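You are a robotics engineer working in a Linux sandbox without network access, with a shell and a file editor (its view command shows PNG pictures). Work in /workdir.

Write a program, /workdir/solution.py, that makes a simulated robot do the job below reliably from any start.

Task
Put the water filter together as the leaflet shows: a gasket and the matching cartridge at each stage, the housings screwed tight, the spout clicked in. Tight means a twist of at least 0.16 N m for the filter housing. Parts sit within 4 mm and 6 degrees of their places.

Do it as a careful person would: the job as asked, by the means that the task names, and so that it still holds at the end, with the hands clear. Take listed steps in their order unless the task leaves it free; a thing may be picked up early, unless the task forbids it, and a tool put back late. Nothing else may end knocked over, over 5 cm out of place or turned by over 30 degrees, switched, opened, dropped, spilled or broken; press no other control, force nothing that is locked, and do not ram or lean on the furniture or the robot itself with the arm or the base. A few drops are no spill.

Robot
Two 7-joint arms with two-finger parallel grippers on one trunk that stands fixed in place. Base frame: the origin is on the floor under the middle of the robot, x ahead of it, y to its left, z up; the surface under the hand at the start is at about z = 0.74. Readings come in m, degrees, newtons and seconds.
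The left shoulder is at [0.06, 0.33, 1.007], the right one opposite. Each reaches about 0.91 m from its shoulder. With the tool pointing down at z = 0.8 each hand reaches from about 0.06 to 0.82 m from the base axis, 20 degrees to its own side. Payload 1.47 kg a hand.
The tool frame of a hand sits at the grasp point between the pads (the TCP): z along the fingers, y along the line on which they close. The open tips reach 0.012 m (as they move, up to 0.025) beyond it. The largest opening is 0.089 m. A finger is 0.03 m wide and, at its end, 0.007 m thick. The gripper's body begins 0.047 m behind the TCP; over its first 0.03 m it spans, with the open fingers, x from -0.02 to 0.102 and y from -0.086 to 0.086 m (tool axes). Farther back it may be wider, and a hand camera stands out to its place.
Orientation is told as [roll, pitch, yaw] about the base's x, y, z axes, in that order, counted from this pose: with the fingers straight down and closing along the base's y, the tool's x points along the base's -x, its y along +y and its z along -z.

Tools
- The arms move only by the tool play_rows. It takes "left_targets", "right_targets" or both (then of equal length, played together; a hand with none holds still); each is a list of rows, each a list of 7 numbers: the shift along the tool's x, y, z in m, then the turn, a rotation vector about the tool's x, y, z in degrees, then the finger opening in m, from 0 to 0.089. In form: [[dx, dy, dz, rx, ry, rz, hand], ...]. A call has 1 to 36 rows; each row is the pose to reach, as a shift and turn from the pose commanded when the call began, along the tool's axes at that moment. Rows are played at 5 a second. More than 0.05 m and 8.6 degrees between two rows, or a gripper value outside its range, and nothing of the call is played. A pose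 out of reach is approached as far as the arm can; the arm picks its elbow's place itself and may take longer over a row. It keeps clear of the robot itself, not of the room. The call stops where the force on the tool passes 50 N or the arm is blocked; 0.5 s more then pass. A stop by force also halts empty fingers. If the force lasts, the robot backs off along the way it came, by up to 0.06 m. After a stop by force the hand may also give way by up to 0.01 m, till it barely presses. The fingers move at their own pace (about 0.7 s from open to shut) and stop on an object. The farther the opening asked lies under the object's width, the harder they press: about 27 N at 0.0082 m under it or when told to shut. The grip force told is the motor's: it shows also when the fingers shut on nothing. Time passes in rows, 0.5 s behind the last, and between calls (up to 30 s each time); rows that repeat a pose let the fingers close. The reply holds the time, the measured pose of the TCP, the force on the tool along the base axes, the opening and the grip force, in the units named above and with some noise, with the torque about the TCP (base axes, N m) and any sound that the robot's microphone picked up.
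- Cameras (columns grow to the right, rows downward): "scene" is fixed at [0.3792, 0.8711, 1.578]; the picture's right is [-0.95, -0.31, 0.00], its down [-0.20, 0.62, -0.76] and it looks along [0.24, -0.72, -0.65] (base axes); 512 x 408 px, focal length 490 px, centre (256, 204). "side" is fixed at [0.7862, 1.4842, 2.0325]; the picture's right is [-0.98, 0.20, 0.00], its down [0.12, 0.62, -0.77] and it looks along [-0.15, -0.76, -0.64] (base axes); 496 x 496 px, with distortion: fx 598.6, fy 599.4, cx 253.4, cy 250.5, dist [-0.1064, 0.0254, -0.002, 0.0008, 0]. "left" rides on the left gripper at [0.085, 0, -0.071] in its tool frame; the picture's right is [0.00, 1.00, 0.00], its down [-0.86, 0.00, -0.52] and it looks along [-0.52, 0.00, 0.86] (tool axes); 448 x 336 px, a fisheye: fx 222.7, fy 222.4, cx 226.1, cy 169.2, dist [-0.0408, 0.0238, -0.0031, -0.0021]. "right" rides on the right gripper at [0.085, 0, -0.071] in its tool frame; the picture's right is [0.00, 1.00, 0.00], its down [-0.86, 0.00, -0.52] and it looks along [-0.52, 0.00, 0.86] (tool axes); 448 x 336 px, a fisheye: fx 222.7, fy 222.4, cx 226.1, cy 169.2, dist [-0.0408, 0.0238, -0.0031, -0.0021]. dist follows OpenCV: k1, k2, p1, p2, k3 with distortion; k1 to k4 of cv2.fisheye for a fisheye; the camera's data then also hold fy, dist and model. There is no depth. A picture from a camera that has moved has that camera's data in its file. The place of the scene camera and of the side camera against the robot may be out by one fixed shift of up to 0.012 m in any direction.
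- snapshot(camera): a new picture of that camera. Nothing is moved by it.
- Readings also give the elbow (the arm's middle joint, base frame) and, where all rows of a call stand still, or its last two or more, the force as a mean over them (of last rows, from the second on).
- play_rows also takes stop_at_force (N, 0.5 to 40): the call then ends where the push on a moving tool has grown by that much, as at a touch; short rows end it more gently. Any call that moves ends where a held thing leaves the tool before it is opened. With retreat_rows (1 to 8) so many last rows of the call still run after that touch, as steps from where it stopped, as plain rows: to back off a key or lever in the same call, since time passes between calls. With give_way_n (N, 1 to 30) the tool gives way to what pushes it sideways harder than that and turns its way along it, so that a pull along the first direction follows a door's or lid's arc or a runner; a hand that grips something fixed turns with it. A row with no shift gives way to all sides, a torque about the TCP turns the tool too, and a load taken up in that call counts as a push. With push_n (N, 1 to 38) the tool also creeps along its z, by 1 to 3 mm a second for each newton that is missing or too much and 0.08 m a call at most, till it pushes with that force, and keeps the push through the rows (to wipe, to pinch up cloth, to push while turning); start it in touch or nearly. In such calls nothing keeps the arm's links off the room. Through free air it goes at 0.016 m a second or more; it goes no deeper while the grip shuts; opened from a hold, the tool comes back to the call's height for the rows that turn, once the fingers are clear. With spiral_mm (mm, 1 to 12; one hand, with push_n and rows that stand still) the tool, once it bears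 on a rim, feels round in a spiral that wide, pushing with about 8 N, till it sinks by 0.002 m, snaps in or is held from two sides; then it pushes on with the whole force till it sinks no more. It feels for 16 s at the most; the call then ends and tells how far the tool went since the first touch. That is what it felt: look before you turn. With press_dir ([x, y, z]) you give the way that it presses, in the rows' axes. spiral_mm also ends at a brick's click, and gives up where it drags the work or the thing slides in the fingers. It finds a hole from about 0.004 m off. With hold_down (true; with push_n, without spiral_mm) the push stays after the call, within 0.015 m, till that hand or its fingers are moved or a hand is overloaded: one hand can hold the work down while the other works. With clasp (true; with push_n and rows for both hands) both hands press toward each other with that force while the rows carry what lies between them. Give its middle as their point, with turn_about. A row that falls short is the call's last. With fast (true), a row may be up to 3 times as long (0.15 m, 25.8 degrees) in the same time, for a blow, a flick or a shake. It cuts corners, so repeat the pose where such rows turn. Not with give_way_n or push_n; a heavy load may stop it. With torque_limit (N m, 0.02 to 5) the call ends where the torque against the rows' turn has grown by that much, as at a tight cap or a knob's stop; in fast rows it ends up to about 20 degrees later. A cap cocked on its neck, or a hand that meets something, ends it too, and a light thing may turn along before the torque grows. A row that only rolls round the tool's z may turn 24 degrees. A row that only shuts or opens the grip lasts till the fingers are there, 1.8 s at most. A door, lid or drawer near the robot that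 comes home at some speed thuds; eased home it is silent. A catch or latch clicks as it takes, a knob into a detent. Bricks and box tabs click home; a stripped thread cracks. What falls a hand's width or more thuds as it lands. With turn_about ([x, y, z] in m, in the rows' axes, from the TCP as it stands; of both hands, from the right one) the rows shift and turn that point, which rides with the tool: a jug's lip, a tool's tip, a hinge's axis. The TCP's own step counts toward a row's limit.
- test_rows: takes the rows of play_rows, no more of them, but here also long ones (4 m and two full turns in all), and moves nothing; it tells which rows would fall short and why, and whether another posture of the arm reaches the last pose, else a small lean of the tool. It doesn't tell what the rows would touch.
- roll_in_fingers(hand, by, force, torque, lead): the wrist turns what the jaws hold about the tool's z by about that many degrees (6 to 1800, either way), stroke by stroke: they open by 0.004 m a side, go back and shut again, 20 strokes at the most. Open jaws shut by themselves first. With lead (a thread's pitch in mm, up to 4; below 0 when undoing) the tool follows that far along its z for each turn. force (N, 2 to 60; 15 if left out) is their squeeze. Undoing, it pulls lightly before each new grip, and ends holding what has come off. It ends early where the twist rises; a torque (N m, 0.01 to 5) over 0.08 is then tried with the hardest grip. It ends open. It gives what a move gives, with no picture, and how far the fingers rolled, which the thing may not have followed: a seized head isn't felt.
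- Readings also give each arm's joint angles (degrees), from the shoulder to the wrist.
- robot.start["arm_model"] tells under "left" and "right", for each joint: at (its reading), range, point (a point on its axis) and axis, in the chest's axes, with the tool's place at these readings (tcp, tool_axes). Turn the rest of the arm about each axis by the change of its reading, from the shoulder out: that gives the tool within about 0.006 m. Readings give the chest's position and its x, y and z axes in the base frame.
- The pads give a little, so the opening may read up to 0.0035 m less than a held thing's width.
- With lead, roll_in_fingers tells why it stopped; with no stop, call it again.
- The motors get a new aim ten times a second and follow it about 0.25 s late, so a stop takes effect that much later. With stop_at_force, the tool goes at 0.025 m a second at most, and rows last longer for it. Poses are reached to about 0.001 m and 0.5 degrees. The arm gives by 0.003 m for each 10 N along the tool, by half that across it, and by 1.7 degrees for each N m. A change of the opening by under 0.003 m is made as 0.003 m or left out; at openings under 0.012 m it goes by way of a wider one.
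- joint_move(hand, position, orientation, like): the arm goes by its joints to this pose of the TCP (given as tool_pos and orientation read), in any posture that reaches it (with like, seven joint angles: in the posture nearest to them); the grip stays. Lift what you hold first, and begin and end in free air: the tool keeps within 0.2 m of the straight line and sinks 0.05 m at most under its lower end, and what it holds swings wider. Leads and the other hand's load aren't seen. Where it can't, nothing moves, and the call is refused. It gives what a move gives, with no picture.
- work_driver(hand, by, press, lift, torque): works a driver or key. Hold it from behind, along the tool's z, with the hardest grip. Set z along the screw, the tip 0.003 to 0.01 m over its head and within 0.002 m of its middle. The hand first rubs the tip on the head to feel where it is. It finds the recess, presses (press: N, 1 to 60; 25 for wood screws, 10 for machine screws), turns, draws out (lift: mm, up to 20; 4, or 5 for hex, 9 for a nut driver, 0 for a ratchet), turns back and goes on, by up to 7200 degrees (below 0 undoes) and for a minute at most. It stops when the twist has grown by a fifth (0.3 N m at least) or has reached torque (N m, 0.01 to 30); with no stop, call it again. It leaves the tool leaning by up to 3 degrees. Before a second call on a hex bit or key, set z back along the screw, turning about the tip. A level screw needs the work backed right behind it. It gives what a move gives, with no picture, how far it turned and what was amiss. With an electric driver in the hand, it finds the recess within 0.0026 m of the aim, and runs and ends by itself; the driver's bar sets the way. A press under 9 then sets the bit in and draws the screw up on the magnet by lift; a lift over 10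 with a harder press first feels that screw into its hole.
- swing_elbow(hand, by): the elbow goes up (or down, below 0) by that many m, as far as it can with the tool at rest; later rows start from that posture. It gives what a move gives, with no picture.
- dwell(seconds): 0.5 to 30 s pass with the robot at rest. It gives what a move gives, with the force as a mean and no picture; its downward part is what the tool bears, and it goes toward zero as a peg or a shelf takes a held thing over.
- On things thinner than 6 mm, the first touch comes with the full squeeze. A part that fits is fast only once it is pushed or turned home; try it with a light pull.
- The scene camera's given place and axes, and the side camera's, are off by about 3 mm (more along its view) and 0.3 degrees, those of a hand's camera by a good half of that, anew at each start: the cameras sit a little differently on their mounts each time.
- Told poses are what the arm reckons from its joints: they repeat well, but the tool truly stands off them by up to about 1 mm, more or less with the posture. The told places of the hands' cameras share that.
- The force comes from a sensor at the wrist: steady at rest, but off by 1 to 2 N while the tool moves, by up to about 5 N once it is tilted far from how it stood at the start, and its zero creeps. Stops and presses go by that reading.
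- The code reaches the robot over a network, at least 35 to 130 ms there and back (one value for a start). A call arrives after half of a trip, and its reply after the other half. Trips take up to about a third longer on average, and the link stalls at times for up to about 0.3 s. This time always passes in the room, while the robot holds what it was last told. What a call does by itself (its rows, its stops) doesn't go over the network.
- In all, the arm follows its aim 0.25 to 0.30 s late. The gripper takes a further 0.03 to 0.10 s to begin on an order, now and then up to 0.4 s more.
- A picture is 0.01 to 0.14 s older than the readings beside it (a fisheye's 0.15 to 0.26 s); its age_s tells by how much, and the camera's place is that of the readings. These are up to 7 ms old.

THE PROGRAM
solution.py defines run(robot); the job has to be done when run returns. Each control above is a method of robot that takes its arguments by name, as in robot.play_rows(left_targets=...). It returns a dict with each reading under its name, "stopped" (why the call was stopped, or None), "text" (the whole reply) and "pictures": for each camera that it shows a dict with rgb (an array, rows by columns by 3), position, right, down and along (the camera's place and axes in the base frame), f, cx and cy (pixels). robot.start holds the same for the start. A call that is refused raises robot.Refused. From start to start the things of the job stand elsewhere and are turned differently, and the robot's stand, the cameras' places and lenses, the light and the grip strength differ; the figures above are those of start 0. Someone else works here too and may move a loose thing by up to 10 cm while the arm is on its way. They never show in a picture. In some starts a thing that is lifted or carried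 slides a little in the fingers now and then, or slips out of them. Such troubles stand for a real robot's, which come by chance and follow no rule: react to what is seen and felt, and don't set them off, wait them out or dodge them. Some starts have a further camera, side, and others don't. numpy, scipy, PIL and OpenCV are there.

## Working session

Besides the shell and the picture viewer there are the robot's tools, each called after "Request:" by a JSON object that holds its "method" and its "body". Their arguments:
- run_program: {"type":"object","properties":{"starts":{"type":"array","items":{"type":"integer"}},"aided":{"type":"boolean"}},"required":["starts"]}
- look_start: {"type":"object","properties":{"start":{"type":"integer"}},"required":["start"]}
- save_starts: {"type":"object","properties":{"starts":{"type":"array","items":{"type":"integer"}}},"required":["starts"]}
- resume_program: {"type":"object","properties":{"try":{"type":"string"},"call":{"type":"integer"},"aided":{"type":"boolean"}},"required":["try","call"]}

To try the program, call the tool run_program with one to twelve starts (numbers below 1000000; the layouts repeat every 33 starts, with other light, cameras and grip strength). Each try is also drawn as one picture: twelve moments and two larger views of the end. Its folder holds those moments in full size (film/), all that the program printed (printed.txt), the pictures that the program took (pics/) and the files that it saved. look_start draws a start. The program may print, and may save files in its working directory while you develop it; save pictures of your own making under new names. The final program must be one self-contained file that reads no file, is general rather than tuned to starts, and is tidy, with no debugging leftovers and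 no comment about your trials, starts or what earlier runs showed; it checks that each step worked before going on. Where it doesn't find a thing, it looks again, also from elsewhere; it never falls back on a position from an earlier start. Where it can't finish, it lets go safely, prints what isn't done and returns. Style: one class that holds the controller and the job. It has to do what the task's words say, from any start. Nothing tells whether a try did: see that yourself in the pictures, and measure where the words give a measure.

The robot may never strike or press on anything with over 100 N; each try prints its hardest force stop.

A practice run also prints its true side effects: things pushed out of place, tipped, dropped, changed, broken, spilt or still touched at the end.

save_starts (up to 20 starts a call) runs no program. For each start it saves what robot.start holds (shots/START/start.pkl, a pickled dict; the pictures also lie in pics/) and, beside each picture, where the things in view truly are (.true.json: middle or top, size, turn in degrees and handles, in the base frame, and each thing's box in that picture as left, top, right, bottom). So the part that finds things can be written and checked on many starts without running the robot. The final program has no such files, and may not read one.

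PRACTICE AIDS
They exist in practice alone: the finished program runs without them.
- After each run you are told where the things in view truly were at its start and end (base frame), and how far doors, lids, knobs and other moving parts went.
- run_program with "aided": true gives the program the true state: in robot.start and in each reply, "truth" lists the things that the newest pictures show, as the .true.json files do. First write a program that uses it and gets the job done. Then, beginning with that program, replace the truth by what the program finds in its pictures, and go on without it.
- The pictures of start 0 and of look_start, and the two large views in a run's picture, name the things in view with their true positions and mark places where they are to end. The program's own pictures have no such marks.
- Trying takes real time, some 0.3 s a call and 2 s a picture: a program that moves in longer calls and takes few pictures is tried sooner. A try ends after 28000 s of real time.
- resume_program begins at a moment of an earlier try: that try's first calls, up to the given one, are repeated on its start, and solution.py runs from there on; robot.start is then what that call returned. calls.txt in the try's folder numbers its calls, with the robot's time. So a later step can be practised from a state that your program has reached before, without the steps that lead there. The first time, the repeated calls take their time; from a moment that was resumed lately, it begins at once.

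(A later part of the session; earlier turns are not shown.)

```bash
cd /workdir; cat src/d_seeing.py src/e_handling.py
```

```text
    # ------------------------------------------------------------------ seeing

    def look(self, hand):
        picture = self.command("snapshot", camera=hand)["pictures"][hand]
        view = new_view(picture, self.pose(hand), self.gap(hand))
        remount(view, self.mounting[hand])
        return view

    def look_from(self, hand, p, frame):
        """The view from this pose in a list, which is empty if the hand can't get there."""
        self.park(other(hand))
        return [self.look(hand)] if self.travel(hand, self.drawn_in(hand, p, frame[:, 2]), frame) else []

    def look_at(self, hand, target, yaw, distance, steepness):
        """Looks at the target from `steepness` above the level, clear of the fingers."""
        frame = tool_frame(yaw, max(0.0, 70 - steepness))
        eye = target + distance * (np.sin(np.radians(steepness)) * UP - np.cos(np.radians(steepness)) * heading(yaw))
        return self.look_from(hand, eye - frame @ CAMERA_PLACE, frame)

    def occluders(self, part):
        return self.things(part) + [self.held(hand) for hand in HANDS if self.load[hand]]

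    def borne_out(self, part, views, others, searching=False):
        """Whether the views prove the part. More is asked in a search than in a look at where it should be."""
        if not views:
            return False
        if not searching:
            return score_of(part, views, others) > PROOF[part.kind][2]
        return (np.array(evidence(part, views, others)) > (0.15, *PROOF[part.kind][:2])).all()

    def known(self, kind):
        return [thing for thing in self.loose if thing.kind == kind]

    def forget(self, part):
        self.loose = [thing for thing in self.loose if thing is not part]

    def tray_under(self, p):
        return next((tray for tray in self.known("tray") if distance_to(tray, at_height(p, TABLE)) < 0.001), None)

    def floor_under(self, points):
        """The height of the table, or of the base or tray on it, under each point."""
        return TABLE + np.max([high * (plan < 0) for thing in (self.base, *self.known("tray"))
                               for plan, _, high in prisms_of(thing, *local_coordinates(thing, points))], 0)

    def rest(self, part):
        """Lets a ring, or a round part that seems about upright, come to rest on what is under it."""
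        tray, level = self.tray_under(part.foot), lean_of(part) < 6
        square = tray.axes if tray else np.eye(3)
        if level:
            part.foot, part.axes = at_height(middle(part), part.foot[2]), square
        rim = part.foot + 0.9 * SIZE[part.kind][0] * heading(np.arange(0, 360, 5.0)) @ part.axes.T
        floor = self.floor_under(rim)
        if part.kind == "gasket":
            part.axes = turn_between(UP, part.axes[:, 2]) @ square
            part.foot[2] += max((rise for rise in floor - rim[:, 2] if abs(rise) < 0.005), default=0.0)
        elif level:
            part.foot[2] = min((floor.min(), RIB_TOP if tray else BOSS_TOP), key=lambda z: abs(z - part.foot[2]))

    def locate(self, part, views):
        """Fits a resting thing to the views, and tells whether it is really there."""
        others, in_holder = self.occluders(part), part.kind == "spout" and lean_of(part) < 25
        if part.kind in ("base", "tray"):
            refine(part, views, (0.004, 0.004, 0, 0, 0, 2), (6, 3, 2, 2), others)
        elif in_holder and lean_of(part) < 6:
            refine(part, views, (0.002, 0.002, 0.0005, 1, 1, 3), (3, 2, 2), others)
        else:
            if len(views) > 1:
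                if part.kind == "gasket":
                    rings = [part] + [new_part("gasket", part.foot, turn(way, 13)) for way in heading(ALL_ROUND[::4])]
                    part.foot, part.axes = pose_of(best_fit(rings, views, (0.005, 0.005, 0.004, 6, 6, 1), others))
                refine(part, views, (0.005, 0.005, 0.003, 4, 4, 6), others=others)
                self.rest(part)
            refine(part, views, (0.003, 0.003, 0.0002, 0, 0, 3 * (lean_of(part) > 45)), others=others)
        return self.borne_out(part, views, others, searching=len(views) > 1 and not in_holder)

    def crowds(self, part):
        """Whether the thing would lie where another one is, on the table's edge or in the leaflet."""
        if part.kind == "tray":
            return any(distance_to(thing, part.foot) < 0.05 for thing in (self.base, *self.known("tray")))
        spheres, centre = part_spheres(part), middle(part)
        if not TABLE_FRONT + 0.027 < centre[0] < LEAFLET_FOOT - 0.014 or spheres[:, 0].max() > LEAFLET_FOOT + 0.004:
            return True
        return any(np.linalg.norm(middle(thing) - centre) < 0.02
                   or (distance_to(thing, spheres[:, :3]) - spheres[:, 3]).min() < -0.004
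                   for thing in self.things() if thing.kind != "tray")

    def candidates(self, kind, scans):
        """Where a thing of this kind may be, each with the views that show the place."""
        if kind == "spout":
            for tray, (views, low, high) in product(self.known("tray"), scans):
                if (low < tray.foot[:2]).all() and (tray.foot[:2] < high).all():
                    for foot, lean in ((SPOUT_HOLDER, 2), (SPOUT_HOLDER + [0.004, 0, 0.016], 16)):
                        yield moved(new_part(kind, foot, turn([0, -1, 0], lean)), pose_of(tray)), views
        found = [(score, part, views) for views, low, high in scans for score, part in guesses(kind, views, low, high)]
        tried = []
        for _, part, views in sorted(found, key=lambda entry: -entry[0])[:150]:
            is_new = all(np.linalg.norm(middle(part) - p) > 0.008 for p in tried)
            if is_new and len(tried) < 12 and not self.crowds(part):
                tried.append(middle(part))
                yield part, views

    def take_stock(self, scans):
        """Checks the known things against the scans, and looks in them for the missing ones."""
        for thing, (views, low, high) in product(list(self.loose), scans):
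            if (low < thing.foot[:2]).all() and (thing.foot[:2] < high).all() and not self.locate(thing, views):
                self.forget(thing)
        for kind in COUNT:
            for part, views in self.candidates(kind, scans) if self.missing(kind) else ():
                if self.locate(part, views) and not self.crowds(part):
                    if kind == "housing" and lean_of(part) > 45 and has_cap_at_foot(part, views):
                        part = new_part(kind, along(part, SIZE[kind][1]), part.axes * [1, -1, -1])
                        self.locate(part, views)
                    self.loose.append(part)
                if not self.missing(kind):
                    break

    def missing(self, kind):
        accounted_for = self.loose + self.fitted + [load for load in self.load.values() if load]
        return COUNT[kind] - sum(thing.kind == kind for thing in accounted_for)

    def scan(self, offset, yaws=(15, 55, 95), distance=0.34):
        """Views of one part of the table from several sides, and the corners of that part."""
        y = self.table_middle + offset
        hand = "left" if y > 0 else "right"
        centre = np.array([0.70 if offset else 0.62, y, 0.77])
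        views = [view for yaw in yaws for view in self.look_at(hand, centre, side_of(hand) * yaw, distance, 62)]
        if len(views) < 2:
            raise RuntimeError("the table can't be looked over")
        return views, np.array([TABLE_FRONT + 0.02, y - 0.2]), np.array([LEAFLET_FOOT + 0.02, y + 0.2])

    def search(self, kind, near):
        """Looks over the table, first round `near`, till all things of this kind are found."""
        offsets = sorted((-0.35, 0, 0.35), key=lambda offset: abs(self.table_middle + offset - near[1]))
        for manner, offset in product(({}, {"yaws": (0, 35, 75, 120), "distance": 0.3}), offsets):
            if self.missing(kind):
                self.take_stock([self.scan(offset, **manner)])
        if not self.known(kind):
            raise RuntimeError(f"no {kind} is to be found")

    def find_base(self, hand):
        side = side_of(hand)
        for y, yaw in ((0.1, 0), (0.2, -20), (0.0, 20)):
            views = self.look_from(hand, np.array([0.48, side * y, 1.03]), tool_frame(side * yaw, 12))
            bases = [new_part("base", *pose_of(self.base))] if self.base else []
            bases += [base for _, base in guesses("base", views, (0.5, -0.25), (0.8, 0.25))[:5]] if views else []
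            others = self.occluders(self.base)
            for base in bases:
                refine(base, views, (0.01, 0.01, 0, 0, 0, 3), (8, 5, 3, 2), others)
            bases = [base for base in bases if self.borne_out(base, views, others, searching=True)]
            if bases:
                self.base = max(bases, key=lambda base: score_of(base, views, others))
                return views
        raise RuntimeError("the filter's base is not to be found")

    def check_base(self, hand):
        """Fits the base anew to what this hand sees of it, which also takes out most of the arm's own error."""
        views = [self.look(hand)]
        if evidence(self.base, views, self.occluders(self.base))[0] > 0.2 and not self.locate(self.base, views):
            self.find_base(hand)
            raise RuntimeError("the base is not where it was")
        return views

    def fit_load(self, hand, views, slides, swings, play):
        """The best fit of the load to the views, among these slides and swings in the fingers, and its score."""
        (p, frame), others = self.pose(hand), self.things()
        pads, across = p + 0.012 * frame[:, 2], frame[:, 1]
        parts = [moved(self.load[hand], (pads + swung @ (p - pads - slide * UP), swung @ frame))
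                 for slide, swung in product(slides, [turn(across, swing) for swing in swings])]
        sideways = unit(np.cross(across, parts[0].axes[:, 2]))
        part = best_fit(parts, views, (0.0025, 0.0007, play, 0.7, 2.5, 0.5), others,
                        np.c_[sideways, across, np.cross(sideways, across)])
        return moved(part, inverse((p, frame))), score_of(part, views, others)

    def load_has_shifted(self, hand, views):
        """Whether the load has plainly slid or swung in the fingers; if so, it is known anew."""
        score = self.fit_load(hand, views, [0], [0], 0.001)[1]
        if score < PROOF[self.load[hand].kind][2] + 0.1:
            load, better = self.fit_load(hand, views, np.arange(-0.006, 0.031, 0.006), range(-40, 41, 5), 0.003)
            if better > max(score + 0.25, PROOF[load.kind][2]):
                self.load[hand] = load
                return True
        return False

    def inspect_load(self, hand):
        """Finds how the load really sits in the fingers. Tells whether that is about as it was.

        The fingers hide the spout, and the palm a part that is held by its side: the other hand looks at those too.
        """
        load, views = self.load[hand], [self.look(hand)]
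        if load.kind == "spout" or angle_between(load.axes[:, 2], -UP) > 35:
            for view in self.look_at(other(hand), middle(self.held(hand)), 58 * side_of(hand), 0.32, 30):
                mask_gripper(view, self.pose(hand), self.gap(hand))
                views.append(view)
            self.park(other(hand))
        shifted = load.kind != "gasket" and self.load_has_shifted(hand, views)
        if load.kind == "gasket":
            fitted, score = self.fit_load(hand, views, (0, 0.005, -0.005), (0, -6, 6, -14, 14), 0.003)
        elif len(views) > 1:
            fitted, score = self.fit_load(hand, views, (0, -0.006, 0.006, -0.012, 0.012), (0, -3, 3, -7, 7), 0.003)
        else:
            fitted, score = self.fit_load(hand, views, [0], [0], 0.0005)
        if score > PROOF[load.kind][2]:
            self.load[hand] = fitted
        return not shifted

    def calibrate(self, hand):
        """Finds the base, and how the camera really sits on the hand, by turning the hand over the base."""
        views = self.find_base(hand)
        self.table_middle = self.base.foot[1]
        side = side_of(hand)
        p = np.array([self.base.foot[0] - 0.025, self.table_middle + side * 0.05, 0.925])
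        frames = [tool_frame(bearing(p - SHOULDER[hand]) + 180 + side * twist) for twist in range(160, -161, -80)]
        views += self.look_from(hand, p, frames[0])
        views += [self.look(hand) for frame in frames[1:] if self.swing_to(hand, p, frame)]
        spread = (0.01, 0.01, 0.0007, 0.2, 0.2, 3)
        self.mounting[hand] += refine(self.base, views, spread, (8, 5, 3, 2, 2), camera_spread=1)
        self.base = new_part("base", at_height(self.base.foot, TABLE), turn(UP, bearing(self.base.axes[:, 0])))
        if len(views) < 4 or not self.borne_out(self.base, views, (), searching=True):
            raise RuntimeError(f"the {hand} camera doesn't agree with its hand")

    def read_labels(self):
        """The cartridge that each stage takes, by the coloured marks on the base's front, or else as on the leaflet."""
        marks = np.array([[self.on_base(stage + y, z, -BASE_HALF[0]) for y in (0.029, 0.033) for z in (0.756, 0.76)]
                          for stage in STAGES])
        for hand, yaw in (("left", 0), ("left", -20), ("right", 15)):
            for view in self.look_at(hand, marks.mean((0, 1)), yaw, 0.22, 40):
                pixels = project(view, marks)
                light, blue = (sample(image, pixels).mean(1) for image in (view.rgb.max(-1), view.maps["blue"]))
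                darkest = np.argmin(light + 255 * (blue == blue.max()))
                if blue.max() > 0.5 and light[darkest] < 0.6 * light.max():
                    return [{darkest: "carbon", blue.argmax(): "mineral"}.get(i, "sediment") for i in range(3)]
        return CARTRIDGES

    def survey(self):
        scans = []
        for hand, offset in (("right", -0.35), ("left", 0.35)):
            self.calibrate(hand)
            scans.append(self.scan(offset))
        self.take_stock(scans)
        self.cartridges = self.read_labels()

    # ------------------------------------------------------------------ choosing grips

    def effort(self, hand, p, frame, rise, load, ignore):
        """How awkward it is to stand at this pose, to rise from it and to back off; infinite if it can't be done."""
        crosswise, twist = self.crosswise(hand, p, frame[:, 2]), self.twist(hand, p, frame)
        if crosswise > 0.75 or not self.reaches(hand, p + rise * UP, frame) or not self.reaches(hand, p, frame):
            return np.inf
        poses = [(p + way, frame) for way in (0, rise / 2 * UP, rise * UP, -0.03 * frame[:, 2], -0.06 * frame[:, 2])]
        room = self.clearance(hand, poses, gripper_spheres(OPENINGS[grasp_of(load)][0]), ignore).min()
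        if room < 0.0015:
            return np.inf
        setbacks = sum(who == hand and np.linalg.norm(place - p) < 0.15 and np.trace(axes.T @ frame) > 2.8
                       for who, place, axes in self.setbacks)
        return (2500 * max(0.0, 0.012 - room) + 25 * crosswise ** 2 + 15 * setbacks
                + 0.02 * abs(twist - self.twist_now(hand)) + 0.3 * max(0.0, abs(twist - 180) - 160))

    def grip(self, part, drop, aside, spin, lean):
        """The part as a load, held so that the fingertips are clear of what it rests on."""
        frame, (wide, _, width) = tool_frame(spin, lean), OPENINGS[WALL if aside else part.kind]
        point = aside * frame[:, 1] + [-0.012 * (part.kind == "spout" and abs(lean) < 45), 0, SIZE[part.kind][1] - drop]
        p, axes = chained(pose_of(part), (point, frame))
        sweep = np.outer((1, -1), np.linspace(width / 2 + 0.003, wide / 2 + 0.008, 8)).ravel()
        tips = p + lattice(np.linspace(-0.016, 0.016, 10), sweep, [0.012], 0)[:, :3] @ axes.T
        height = (tips[:, 2] - self.floor_under(tips)).min() - 0.001
        depth = tip_reach(width) - 0.012 - height / max(-axes[2, 2], 0.1)
        depth = max(depth + 0.001, 0.018) if aside else np.clip(depth, 0, 0.022)
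        return new_part(part.kind, *inverse((point - depth * frame[:, 2], frame)))

    def placements(self, hand, load, berth, steepest):
        """The poses of the tool that put this load at the berth, the handiest first."""
        foot, found = berth.foot + 0.03 * UP * (grasp_of(load) == WALL), []
        if angle_between(load.axes[:, 2], -UP) <= steepest:
            for spin in berth.spins:
                pose = tool_for(new_part(load.kind, foot, self.base.axes @ turn(UP, spin)), load)
                found.append((self.effort(hand, *pose, berth.hover - foot[2], load, berth.support), pose))
        return handiest(found)

    def lift_for(self, part):
        """How far a part has to rise to be clear of what it stands on or in."""
        on_base = distance_to(self.base, at_height(part.foot, BASE_TOP)) < 0.001
        return max(0.06 if part.kind == "spout" else 0.02, (HEIGHTS[part.kind][0] - part.foot[2]) * on_base)

    def grip_effort(self, hand, part, load):
        """How awkward it is to take the part as this load; a ring also has to lie well between the pads."""
        (p, frame), by_wall = tool_for(part, load), grasp_of(load) == WALL
        shallowness = max(0.0, middle(load)[2]) * (part.kind == "gasket")
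        if shallowness > 0.029:
            return np.inf
        doubt = 2000 * shallowness + 40 * by_wall + 100 * (shallowness > (0.026 if by_wall else 0.021))
        return (self.effort(hand, p, frame, self.lift_for(part), load, part) + doubt
                + 40 * abs(frame[2, 1]) + 30 * np.linalg.norm(p - SHOULDER[hand]))

    def plans(self, part, berth, steepest):
        """The hands and holds that take the part to the berth, if there is one, the handiest first."""
        found = []
        for drop, aside, lean, spins in HOLDS[part.kind]:
            uphill = {spin: part.axes[2] @ tool_frame(spin, lean) for spin in spins}
            loads = [self.grip(part, drop, aside, spin, lean) for spin, (_, closing, fingers) in uphill.items()
                     if abs(lean) <= steepest and fingers < -0.68 and abs(closing) < 0.3]
            for hand in HANDS:
                picks = [(self.grip_effort(hand, part, load) + 0.4 * abs(lean), load) for load in loads]
                for effort, load in sorted(picks, key=lambda entry: entry[0])[:2]:
                    if effort < np.inf and (not berth or self.placements(hand, load, berth, steepest)):
                        found.append((effort, (hand, load)))
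        return handiest(found)

    def berth(self, kind, y, any_way_round=False):
        """The place on the base that a part is carried to."""
        hover, z = HEIGHTS[kind]
        return SimpleNamespace(kind=kind, y=y, foot=self.on_base(y, BOSS_TOP if kind == "gasket" else z), hover=hover,
                               spins=ALL_ROUND if any_way_round or kind != "spout" else [0], support=self.base)

    def free_spots(self, kind):
        """Places on the table in front of the base where there is room for a part, and both hands can reach it."""
        spots = [np.array([TABLE_FRONT + 0.085, y, TABLE]) for y in (0, -0.08, 0.08, -0.15, 0.15, -0.22, 0.22)]
        return [SimpleNamespace(kind=kind, foot=p, hover=TABLE + 0.025, spins=ALL_ROUND, support=None) for p in spots
                if min(distance_to(thing, p + 0.01 * UP) for thing in self.things()) > 0.05]

    def stands(self, kind):
        """Places where a part can stand while the hand takes a new hold."""
        return [self.berth(kind, SOCKET, any_way_round=True)] if kind == "spout" else self.free_spots(kind)

    # ------------------------------------------------------------------ taking and carrying

    def approach(self, hand, part, load, back):
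        """Stands `back` behind the grip and looks at the part once more. Tells whether the hand got there."""
        p, frame = tool_for(part, load)
        views = self.look_from(hand, p - back * frame[:, 2], frame)
        if views and not self.locate(part, views):
            self.forget(part)
            raise RuntimeError(f"the {part.kind} is not where it was")
        return bool(views)

    def close_on(self, hand, grasp, p, frame):
        """Puts the open fingers round a part, and shuts them; for a ring's wall they go on to what it lies on."""
        (wide, shut, width), fingers = OPENINGS[grasp], frame[:, 2]
        self.settle(hand, p - 0.035 * fingers, frame)
        self.shift(hand, (0.0375 if grasp == WALL else 0.035) * fingers, step=0.005, rest=1, stop_at_force=6)
        if (p - self.pose(hand)[0]) @ fingers > 0.003:
            raise RuntimeError(f"the fingers met something on their way to the {grasp}")
        self.set_fingers(hand, shut, rest=4)
        too_stiff = grasp == "gasket" and self.readings[hand + "_finger_force"] > 8
        if not self.grips(hand) or abs(self.gap(hand) - width) > 0.005 or too_stiff:
            self.set_fingers(hand, wide)
            raise RuntimeError(f"the fingers missed the {grasp}")

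    def is_round_boss(self, part, y):
        """Whether this is a ring that lies round the boss of that stage, or hangs on it."""
        return part.kind == "gasket" and np.linalg.norm((part.foot - self.on_base(y, TABLE))[:2]) < 0.017

    def fetch(self, berth):
        """Picks up a part for the berth, with a grip that serves there or else at a stand. Gives the hand."""
        kind = berth.kind
        if self.missing(kind):
            self.search(kind, self.last_seen)
        parts = sorted((part for part in self.known(kind) if not any(self.is_round_boss(part, y) for y in STAGES)),
                       key=lambda part: (lean_of(part) > 45, np.linalg.norm(part.foot - berth.foot)))
        goals = [(berth, 26)] + [(stand, 110) for stand in self.stands(kind)[:2]] + [(None, 110)]
        for (goal, steepest), part in product(goals, parts):
            self.last_seen = part.foot
            for hand, load in self.plans(part, goal, steepest)[:5]:
                self.opening[hand] = OPENINGS[grasp_of(load)][0]
                near = all(self.approach(hand, part, load, back) for back in (0.13, 0.06))
                if near and self.arm_can(hand, [tool_for(part, load)]):
                    self.forget(part)
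                    self.close_on(hand, grasp_of(load), *tool_for(part, load))
                    self.load[hand] = load
                    self.shift(hand, self.lift_for(part) * UP, step=0.01)
                    return hand
        self.loose = [thing for thing in self.loose if thing.kind != kind]
        raise RuntimeError(f"there is no way to take the {kind}")

    def upright_at(self, hand, foot, frame=None):
        """The pose of the tool, near `frame`, at which its load stands upright with its foot at this place."""
        frame = self.aim[hand][1] if frame is None else frame
        frame = turn_between(frame @ self.load[hand].axes[:, 2], UP) @ frame
        return foot - frame @ self.load[hand].foot, frame

    def prove_hold(self, hand, berth):
        """Touches the table with the load to learn how far it has slid, and looks how it leans.

        Tells whether the hold is good enough to go on with.
        """
        spots = sorted(self.free_spots(berth.kind), key=lambda spot: abs(spot.foot[1] - berth.foot[1]))
        for spot, (_, frame) in product(spots[:3], self.placements(hand, self.load[hand], berth, 32)[:3]):
            if self.travel(hand, *self.upright_at(hand, spot.foot + 0.028 * UP, frame)):
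                slide = self.touch(hand, TABLE)
                self.shift(hand, 0.02 * UP, step=0.01, rest=2)
                return self.inspect_load(hand) and slide < 0.006
        return False

    def hover(self, hand, berth, steepest=32):
        """Holds the load right over its berth. Tells whether this hold allows that."""
        for _, frame in self.placements(hand, self.load[hand], berth, steepest)[:4]:
            if self.travel(hand, *self.upright_at(hand, at_height(berth.foot, berth.hover), frame)):
                self.glide(hand, rest=1)
                views = self.check_base(hand)
                if berth.kind == "spout":
                    self.inspect_load(hand)
                elif berth.kind != "gasket" and self.load_has_shifted(hand, views):
                    return False
                self.settle(hand, *self.upright_at(hand, self.on_base(berth.y, berth.hover)))
                return True
        return False

    def touch(self, hand, level):
        """Lowers the load onto a surface at this height. Gives how much lower it hangs than was thought."""
        slide = self.lower(hand, level - 0.014) - level
        self.load[hand].foot = self.load[hand].foot - slide * self.pose(hand)[1][2]
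        return slide

    def lower(self, hand, z, step=0.002, force=4):
        """Lowers the load till its foot is at this height or it touches. Gives the height of its foot."""
        self.shift(hand, (z - self.held(hand).foot[2]) * UP, step=step, rest=1, stop_at_force=force)
        return self.held(hand).foot[2]

    def let_go(self, hand):
        """Opens the fingers and draws them off the part. Gives the part."""
        part, grasp = self.held(hand), grasp_of(self.load[hand])
        self.last_seen, self.load[hand] = part.foot, None
        self.set_fingers(hand, OPENINGS[grasp][0], rest=3)
        self.withdraw(hand)
        return part

    def withdraw(self, hand, back=0.06):
        p, frame = self.aim[hand]
        self.glide(hand, self.drawn_in(hand, p - back * frame[:, 2], frame[:, 2]), step=0.012, rest=1)

    def set_down(self, hand):
        """Stands the load on a free spot of the table, or the spout loosely in its socket."""
        load = self.load[hand]
        for stand in self.stands(load.kind):
            if load.kind == "spout":
                if self.hover(hand, stand, 115):
                    self.find_socket(hand)
                    self.loose.append(self.let_go(hand))
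                    return
            elif any(self.travel(hand, p + 0.025 * UP, frame)
                     for p, frame in self.placements(hand, load, stand, 115)[:3]):
                self.glide(hand, rest=1)
                self.inspect_load(hand)
                self.glide(hand, *self.upright_at(hand, stand.foot + 0.015 * UP), rest=1)
                self.lower(hand, TABLE - 0.015)
                self.loose.append(new_part(load.kind, at_height(self.let_go(hand).foot, TABLE)))
                return
        self.lay_down(hand)

    def lay_down(self, hand):
        """Puts the load on a free spot of the table as it hangs, with its top towards the robot if it lies."""
        load, frame = self.load[hand], self.aim[hand][1]
        if lean_of(self.held(hand)) > 45:
            frame = turn(UP, 180 - bearing(frame @ load.axes[:, 2])) @ frame
        spheres = part_spheres(moved(load, (0 * UP, frame)))
        lowest = at_height(spheres.mean(0), (spheres[:, 2] - spheres[:, 3]).min())
        for spot in self.free_spots(load.kind):
            if self.travel(hand, spot.foot + 0.025 * UP - lowest, frame):
                self.lower(hand, self.held(hand).foot[2] - 0.035)
                self.loose.append(self.let_go(hand))
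                return
        raise RuntimeError("there is no place to put the part down")

    def bring(self, berth):
        """Gets a part to hover over the berth, taking a new hold on the way if need be. Gives the hand."""
        for _ in range(4):
            hand = next((hand for hand in HANDS if self.load[hand]), None) or self.fetch(berth)
            if (berth.kind in ("gasket", "spout") or self.prove_hold(hand, berth)) and self.hover(hand, berth):
                return hand
            self.set_down(hand)
        raise RuntimeError(f"the {berth.kind} can't be brought to its place")
```

```bash
cd /workdir; cat src/f_job.py; cat dev/dbg3.py; cat dev/mk.sh dev/final.py
```

```text
    # ------------------------------------------------------------------ the job

    def seen_at(self, kind, y, views):
        """The part that the views show in or on this place of the base; None if they show none.

        One view doesn't tell the height of a tall part, which then is the one that was felt.
        """
        seat, others = self.seat(kind, y), self.things()
        parts, spread = [seat], (0.002, 0.002, 0.0005, 1, 1, 1)
        if kind == "gasket" or len(views) > 1:
            parts.append(new_part(kind, seat.foot + 0.006 * UP, seat.axes))
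            spread = (0.003, 0.003, 0.004, 5, 5, 1)
        if kind == "gasket":
            parts += [new_part(kind, seat.foot + 0.008 * UP + off * heading(yaw), turn(heading(yaw + 90), 18))
                      for off, yaw in product((0.002, 0.007, 0.012), np.arange(0, 360, 45.0))]
        part = best_fit(parts, views, spread, others)
        return part if self.borne_out(part, views, others) else None

    def sits(self, part, y):
        off = middle(part) - middle(self.seat(part.kind, y))
        is_fast = part.kind != "spout" or "snap" in self.heard
        return is_fast and max(np.hypot(*off[:2]), abs(off[2])) < 0.004 and lean_of(part) < 6

    def nearer_hand(self, y):
        return "left" if self.on_base(y, TABLE)[1] > 0 else "right"

    def fit(self, kind, y, put_in):
        """Brings a part to its place and puts it in, unless one that was lost from sight is there already."""
        part = None
        self.loose = [thing for thing in self.loose if not self.is_round_boss(thing, y)]
        if self.missing(kind):
            hand, target = self.nearer_hand(y), middle(self.seat(kind, y))
            views = [view for yaw in (-30, 30) for view in self.look_at(hand, target, yaw, 0.25, 55)]
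            part = self.seen_at(kind, y, views)
        if not part:
            hand = self.bring(self.berth(kind, y))
            put_in(hand, y)
            self.let_go(hand)
            part = self.seen_at(kind, y, [self.look(hand)])
        if part and kind == "gasket" and not self.sits(part, y):
            part = self.ease_down(part, y)
        if not part or not self.sits(part, y):
            self.loose += [part] if part and kind != "gasket" else []
            raise RuntimeError(f"the {kind} is not seen to sit in its place")
        self.fitted.append(moved(self.seat(kind, y), inverse(pose_of(self.base))))

    def lower_tips(self, hand, z, step):
        """Lowers the load till the fingertips are at this height."""
        spheres, (p, frame) = gripper_spheres(self.gap(hand)), self.pose(hand)
        tips = p[2] + (spheres[:, :3] @ frame[2] - spheres[:, 3]).min()
        self.lower(hand, self.held(hand).foot[2] - (tips - z), step)

    def put_gasket_in(self, hand, y):
        """A ring that is held across is an oval, and round again once it is down over the spigot.

        One that is held by its wall is let go just over the boss, where the inner finger meets the spigot.
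        """
        by_wall = grasp_of(self.load[hand]) == WALL
        if not by_wall:
            self.lower_tips(hand, BOSS_TOP + 0.003, 0.005)
            self.glide(hand, rest=2)
            if self.gap(hand) < 0.05:
                raise RuntimeError("the gasket isn't round")
        self.inspect_load(hand)
        self.settle(hand, *self.upright_at(hand, self.on_base(y, self.held(hand).foot[2])))
        self.lower_tips(hand, SPIGOT_TOP - 0.004 if by_wall else BASE_TOP + 0.002, 0.002)

    def ease_down(self, ring, y):
        """Nudges the low side of a ring that hangs on its boss inwards and presses it down. Gives the ring as it is."""
        def tips_at(p, z, gap):
            return at_height(p, z + tip_reach(gap))

        hand, low = self.nearer_hand(y), unit(at_height(ring.axes[:, 2], 0))
        wide, snug, narrow = 0.066, 0.0575, 0.047
        frame = min((tool_frame(bearing(low) + spin) for spin in (90, -90)),
                    key=lambda frame: abs(self.twist(hand, ring.foot, frame) - 180))
        self.opening[hand] = wide
        if not self.look_from(hand, tips_at(ring.foot, 0.83, wide), frame):
            raise RuntimeError("the gasket is out of reach")
        self.check_base(hand)
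        boss = self.on_base(y, TABLE)
        self.glide(hand, tips_at(ring.foot, BASE_TOP + 0.002, snug), step=0.005, stop_at_force=4)
        self.opening[hand] = snug
        self.glide(hand, tips_at(boss - 0.0025 * low, BASE_TOP + 0.002, snug), step=0.002, rest=2)
        self.opening[hand] = wide - 0.002
        self.glide(hand, tips_at(boss, BASE_TOP + 0.002, snug), rest=1)
        self.shift(hand, 0.025 * UP, step=0.01)
        self.set_fingers(hand, narrow)
        self.glide(hand, tips_at(boss, BASE_TOP + 0.004, narrow), step=0.003, stop_at_force=4)
        self.withdraw(hand, 0.03)
        self.opening[hand] = OPENINGS["gasket"][0]
        self.withdraw(hand, 0.03)
        return self.seen_at("gasket", y, [self.look(hand)])

    def sink(self, hand, z, margin):
        """Lowers the load to its seat at this height; where it bears on a rim just above, it feels for the way in."""
        self.lower(hand, z + 0.025, step=0.005)
        if z + margin < self.lower(hand, z - 0.008) < z + 0.022:
            self.glide(hand, rest=4, push_n=8, spiral_mm=4, press_dir=self.down(hand))
        if self.held(hand).foot[2] > z + margin:
            raise RuntimeError(f"the {self.load[hand].kind} doesn't go down to its seat")

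    def put_cartridge_in(self, hand, _):
        self.sink(hand, BOSS_TOP, 0.007)

    def put_housing_on(self, hand, _):
        self.sink(hand, HEIGHTS["housing"][1], 0.0022)

    def find_socket(self, hand):
        """Touches the socket's rim with the spout, then tries places round its middle till the stem goes in.

        The stem's place is well known along the line on which the fingers close, and less well across it.
        """
        closing = unit(at_height(self.aim[hand][1][:, 1], 0))
        across, over = np.cross(UP, closing), self.on_base(SOCKET, SOCKET_TOP + 0.006)
        self.settle(hand, *self.upright_at(hand, at_height(over + 0.008 * closing, HEIGHTS["spout"][0])))
        self.touch(hand, SOCKET_TOP)
        for i, j in sorted(product(range(-4, 5), (0, 1, -1)), key=lambda place: np.hypot(place[0], 1.5 * place[1])):
            self.shift(hand, (over[2] - self.held(hand).foot[2]) * UP)
            self.settle(hand, *self.upright_at(hand, over + 0.0018 * (i * across + j * closing)))
            if self.lower(hand, SOCKET_TOP - 0.008, force=8) < SOCKET_TOP - 0.006:
                self.lower(hand, SOCKET_TOP - 0.02)
                return
        raise RuntimeError("the spout doesn't go into its socket")

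    def put_spout_in(self, hand, _):
        self.find_socket(hand)
        self.heard = ""
        for _ in range(3):
            if "snap" not in self.heard:
                self.glide(hand, rest=5, push_n=19, press_dir=self.down(hand))
        self.shift(hand, ARM_GIVE * self.readings[hand + "_wrist_force"][2] * UP, step=0.004)
        if "snap" not in self.heard:
            raise RuntimeError("the spout doesn't click in")

    def fit_gasket(self, stage):
        self.fit("gasket", STAGES[stage], self.put_gasket_in)

    def fit_cartridge(self, stage):
        self.fit(self.cartridges[stage], STAGES[stage], self.put_cartridge_in)

    def fit_housing(self, stage):
        self.fit("housing", STAGES[stage], self.put_housing_on)

    def fit_spout(self):
        self.fit("spout", SOCKET, self.put_spout_in)

    def screw_housing(self, stage):
        y, z = STAGES[stage], HEIGHTS["housing"][1] + SIZE["housing"][1] - 0.012
        hand = self.nearer_hand(y)
        frame = tool_frame(bearing(self.on_base(y, z) - SHOULDER[hand]) + 270)
        self.park(other(hand))
        self.opening[hand] = OPENINGS["housing"][0]
        if not self.travel(hand, self.on_base(y, z + 0.05), frame):
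            raise RuntimeError("the housing is out of reach")
        self.check_base(hand)
        self.close_on(hand, "housing", self.on_base(y, z), frame)
        reply = self.command("roll_in_fingers", hand=hand, by=1800, force=20, torque=TIGHT_TORQUE, lead=THREAD_PITCH)
        self.aim[hand], self.opening[hand] = self.pose(hand), OPENINGS["housing"][0]
        self.withdraw(hand)
        self.rolled[y] += abs(reply["fingers rolled"])
        if "torque asked for" not in (reply["stopped"] or "") or self.rolled[y] < 0.75 * THREAD_ANGLE:
            raise RuntimeError("the housing isn't screwed down")

    def recover(self):
        """Takes the hands up and away from whatever went wrong."""
        for hand in HANDS:
            if self.load[hand]:
                if self.held(hand).foot[2] < HEIGHTS[self.load[hand].kind][0] - 0.002:
                    self.shift(hand, self.lift_for(self.held(hand)) * UP, step=0.01)
            elif self.aim[hand][0][2] < 1.0:
                if self.grips(hand):
                    self.set_fingers(hand, min(WIDE_OPEN, self.gap(hand) + 0.018))
                self.withdraw(hand, 0.08)

    def attempt(self, step, *arguments):
        """Runs a step till it works, within reason, shunning the poses in which it failed. Tells whether it did."""
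        troubles, self.setbacks = (RuntimeError, ValueError, self.robot.Refused), []
        for _ in range(10):
            try:
                step(*arguments)
                return True
            except troubles as trouble:
                print(f"Trouble: {trouble}.")
            self.setbacks += [(hand, *self.aim[hand]) for hand in HANDS]
            with suppress(*troubles):
                self.recover()
        return False

    def clear_hands(self, put_away):
        for hand in HANDS:
            if self.load[hand]:
                put_away(hand)
            self.park(hand)

    def steps(self):
        stages = list(enumerate(("left", "middle", "right")))
        return [("find the parts", self.survey),
                *[(f"seat the {name} gasket", self.fit_gasket, i) for i, name in stages[::-1]],
                *[(f"seat the {name} cartridge", self.fit_cartridge, i) for i, name in stages[::-1]],
                *[(f"{verb} the {name} housing", step, i) for i, name in stages
                  for verb, step in (("put on", self.fit_housing), ("tighten", self.screw_housing))],
                ("click the spout in", self.fit_spout)]

    def assemble(self):
        steps = self.steps()
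        while steps and self.attempt(*steps[0][1:]):
            steps.pop(0)
        if not any(self.attempt(self.clear_hands, put_away) for put_away in (self.set_down, self.lay_down)):
            steps.append(("take the hands clear",))
        left_over = ", ".join(step[0] for step in steps)
        print(f"Not done: {left_over}." if steps else "The water filter is put together.")


import pickle, builtins, time, traceback, re
def log(*a):
    with open('log.txt','a') as f: builtins.print(*a,file=f)
np.set_printoptions(precision=1,suppress=True,linewidth=200)
def mm(v): return '['+' '.join('%.1f'%(1000*x) for x in np.atleast_1d(v))+']'
def print(*a): log('!!',*a); builtins.print(*a)
class Dbg(FilterAssembler):
    def __init__(s,robot):
        super().__init__(robot); s.views=[]; s.tag=''; s.truth=[]; s.ncall=0; s.tv=0; s.states={}; s.nc=0
    def t(s): return '%d/%d'%(s.readings['time_s'],s.ncall)
    def squeeze(s,h): return s.readings[h+'_finger_force']
    def J(s,h): return 'J'+str([int(j) for j in s.joints(h)])
    def command(s,name,**k):
        r=super().command(name,**k); s.ncall+=1
        if name=='snapshot':
            s.truth=r.get('truth') or []; h=k['camera']
            p=dict(r['pictures'][h]); p['rgb']=cv2.imencode('.png',p['rgb'])[1]
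            s.views.append(dict(tag=s.tag,hand=h,pic=p,pose=s.pose(h),gap=s.gap(h),truth=s.truth,mount=s.mounting[h].copy(),load=s.load[h] and vars(s.load[h]).copy(),oload=s.load[other(h)] and vars(s.held(other(h))).copy(),opose=s.pose(other(h)),ogap=s.gap(other(h)),things=[vars(t).copy() for t in s.things()],t=s.t()))
        heard=[l for l in r['text'].split('\n') if l.startswith('heard') or 'leant' in l or 'touch' in l and 'stopped' not in l]
        if heard: log('  ',s.t(),name,heard)
        if r['stopped'] and 'changed by as much' not in r['stopped']: log('  ',s.t(),name,'STOP',r['stopped'][:160])
        if name=='roll_in_fingers': log('  ',s.t(),'rolled',r['fingers rolled'],r['strokes'],mm(s.pose(k['hand'])[0]))
        if 'spiral_mm' in k: log('  ',s.t(),'FEEL')
        return r
    def err(s,part):
        T=[t for t in s.truth if part.kind in t['name']]
        if not T: return 'tilt %.1f'%lean_of(part)
        c=middle(part)
        if part.kind=='spout': c=c-0.028*part.axes[:,0]
        t=min(T,key=lambda t:np.linalg.norm(np.array(t['centre'])-c)); e=c-t['centre']
        if part.kind in('base','tray'): e[2]=0
        return 'err %s tilt %.1f/%s'%(mm(e),lean_of(part),t['tilt'])+(' yaw %.1f/%s'%(bearing(part.axes[:,0]),t['yaw']+90) if part.kind in('base','tray','spout') else '')
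    def borne_out(s,part,views,others,**k):
        ok=super().borne_out(part,views,others,**k)
        if views:
            ev=evidence(part,views,others)
            if ok or len(views)<3 or ev[1]>0.25: log('    ','v%d'%(len(s.views)-1),part.kind,'OK' if ok else 'NO',len(views),'ev %.2f %.2f %.2f'%ev,'sc %.2f'%(ev[1]+ev[2]/2),mm(middle(part)),s.err(part))
        return ok
    def arm_can(s,hand,poses):
        ok=super().arm_can(hand,poses); s.ncall+=1; s.nc+=not ok
        return ok
    def travel(s,hand,p,frame,**k):
        s.nc=0; ok=super().travel(hand,p,frame,**k)
        if not ok or s.nc: log('  ',s.t(),'travel ok' if ok else 'TRAVEL FAILED',hand,mm(p),frame[:,2],'tw %d lag %.1f cannot %d'%(s.twist(hand,p,frame),s.lag(hand),s.nc),s.J(hand))
        return ok
    def straighten(s,hand):
        a=s.J(hand); super().straighten(hand); log('  ',s.t(),'STRAIGHTEN',hand,a,s.J(hand))
    def attempt(s,step,*a):
        s.tag=step.__name__+str(a); log(s.t(),s.tag,'cpu %d'%time.process_time())
        s.states[s.ncall]=pickle.dumps({k:v for k,v in vars(s).items() if k not in('robot','views','states','readings','truth','steps')})
        return super().attempt(step,*a)
    def close_on(s,hand,kind,p,frame):
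        try: super().close_on(hand,kind,p,frame)
        finally: log('  ',s.t(),'grip',hand,kind,'lean %d twist %d'%(angle_between(frame[:,2],-UP),s.twist(hand,p,frame)),'gap',s.gap(hand),s.squeeze(hand),'miss',mm(s.pose(hand)[0]-p),'Fz',s.readings[hand+'_wrist_force'][2])
    def lower(s,hand,z,*a,**k):
        r=super().lower(hand,z,*a,**k); log('  ',s.t(),'lower to',mm(z),'got',mm(s.held(hand).foot),'F',s.readings[hand+'_wrist_force'],'gap',s.gap(hand),s.squeeze(hand),'lean %d twist %d'%(angle_between(s.aim[hand][1][:,2],-UP),s.twist_now(hand))); return r
    def inspect_load(s,hand):
        a=s.load[hand]; r=super().inspect_load(hand); b=s.load[hand]
        log('     in hand change',r,mm(b.foot-a.foot),np.degrees(Rotation.from_matrix(b.axes@a.axes.T).as_rotvec())); return r
    def fit_load(s,hand,view,slides,swings,play):
        l,sc=super().fit_load(hand,view,slides,swings,play); p=moved(l,s.pose(hand)); log('       fit_load v%d'%(len(s.views)-1),len(slides),len(swings),'score %.2f'%sc,s.err(p)); return l,sc
    def set_down(s,hand):
        log('  ',s.t(),'SET DOWN'); return super().set_down(hand)
    def scan(s,*a,**k):
        log('  ',s.t(),'scan',a,k); return super().scan(*a,**k)
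def go(s,f):
    t0=time.time()
    try: f()
    except Exception: log(traceback.format_exc()); builtins.print('CRASHED')
    finally: log(s.t(),'real %d'%(time.time()-t0)); pickle.dump(s.views,open('views.pkl','wb')); pickle.dump(s.states,open('states.pkl','wb'))
def run(robot):
    s=Dbg(robot); go(s,s.assemble)
#!/bin/bash
cd /workdir; cat src/[a-f]_*.py "$@" > solution.py && python3 -m pyflakes solution.py 2>/dev/null; python3 -c "import ast;ast.parse(open('/workdir/solution.py').read())"; wc -l solution.py


def run(robot):
    FilterAssembler(robot).assemble()
```

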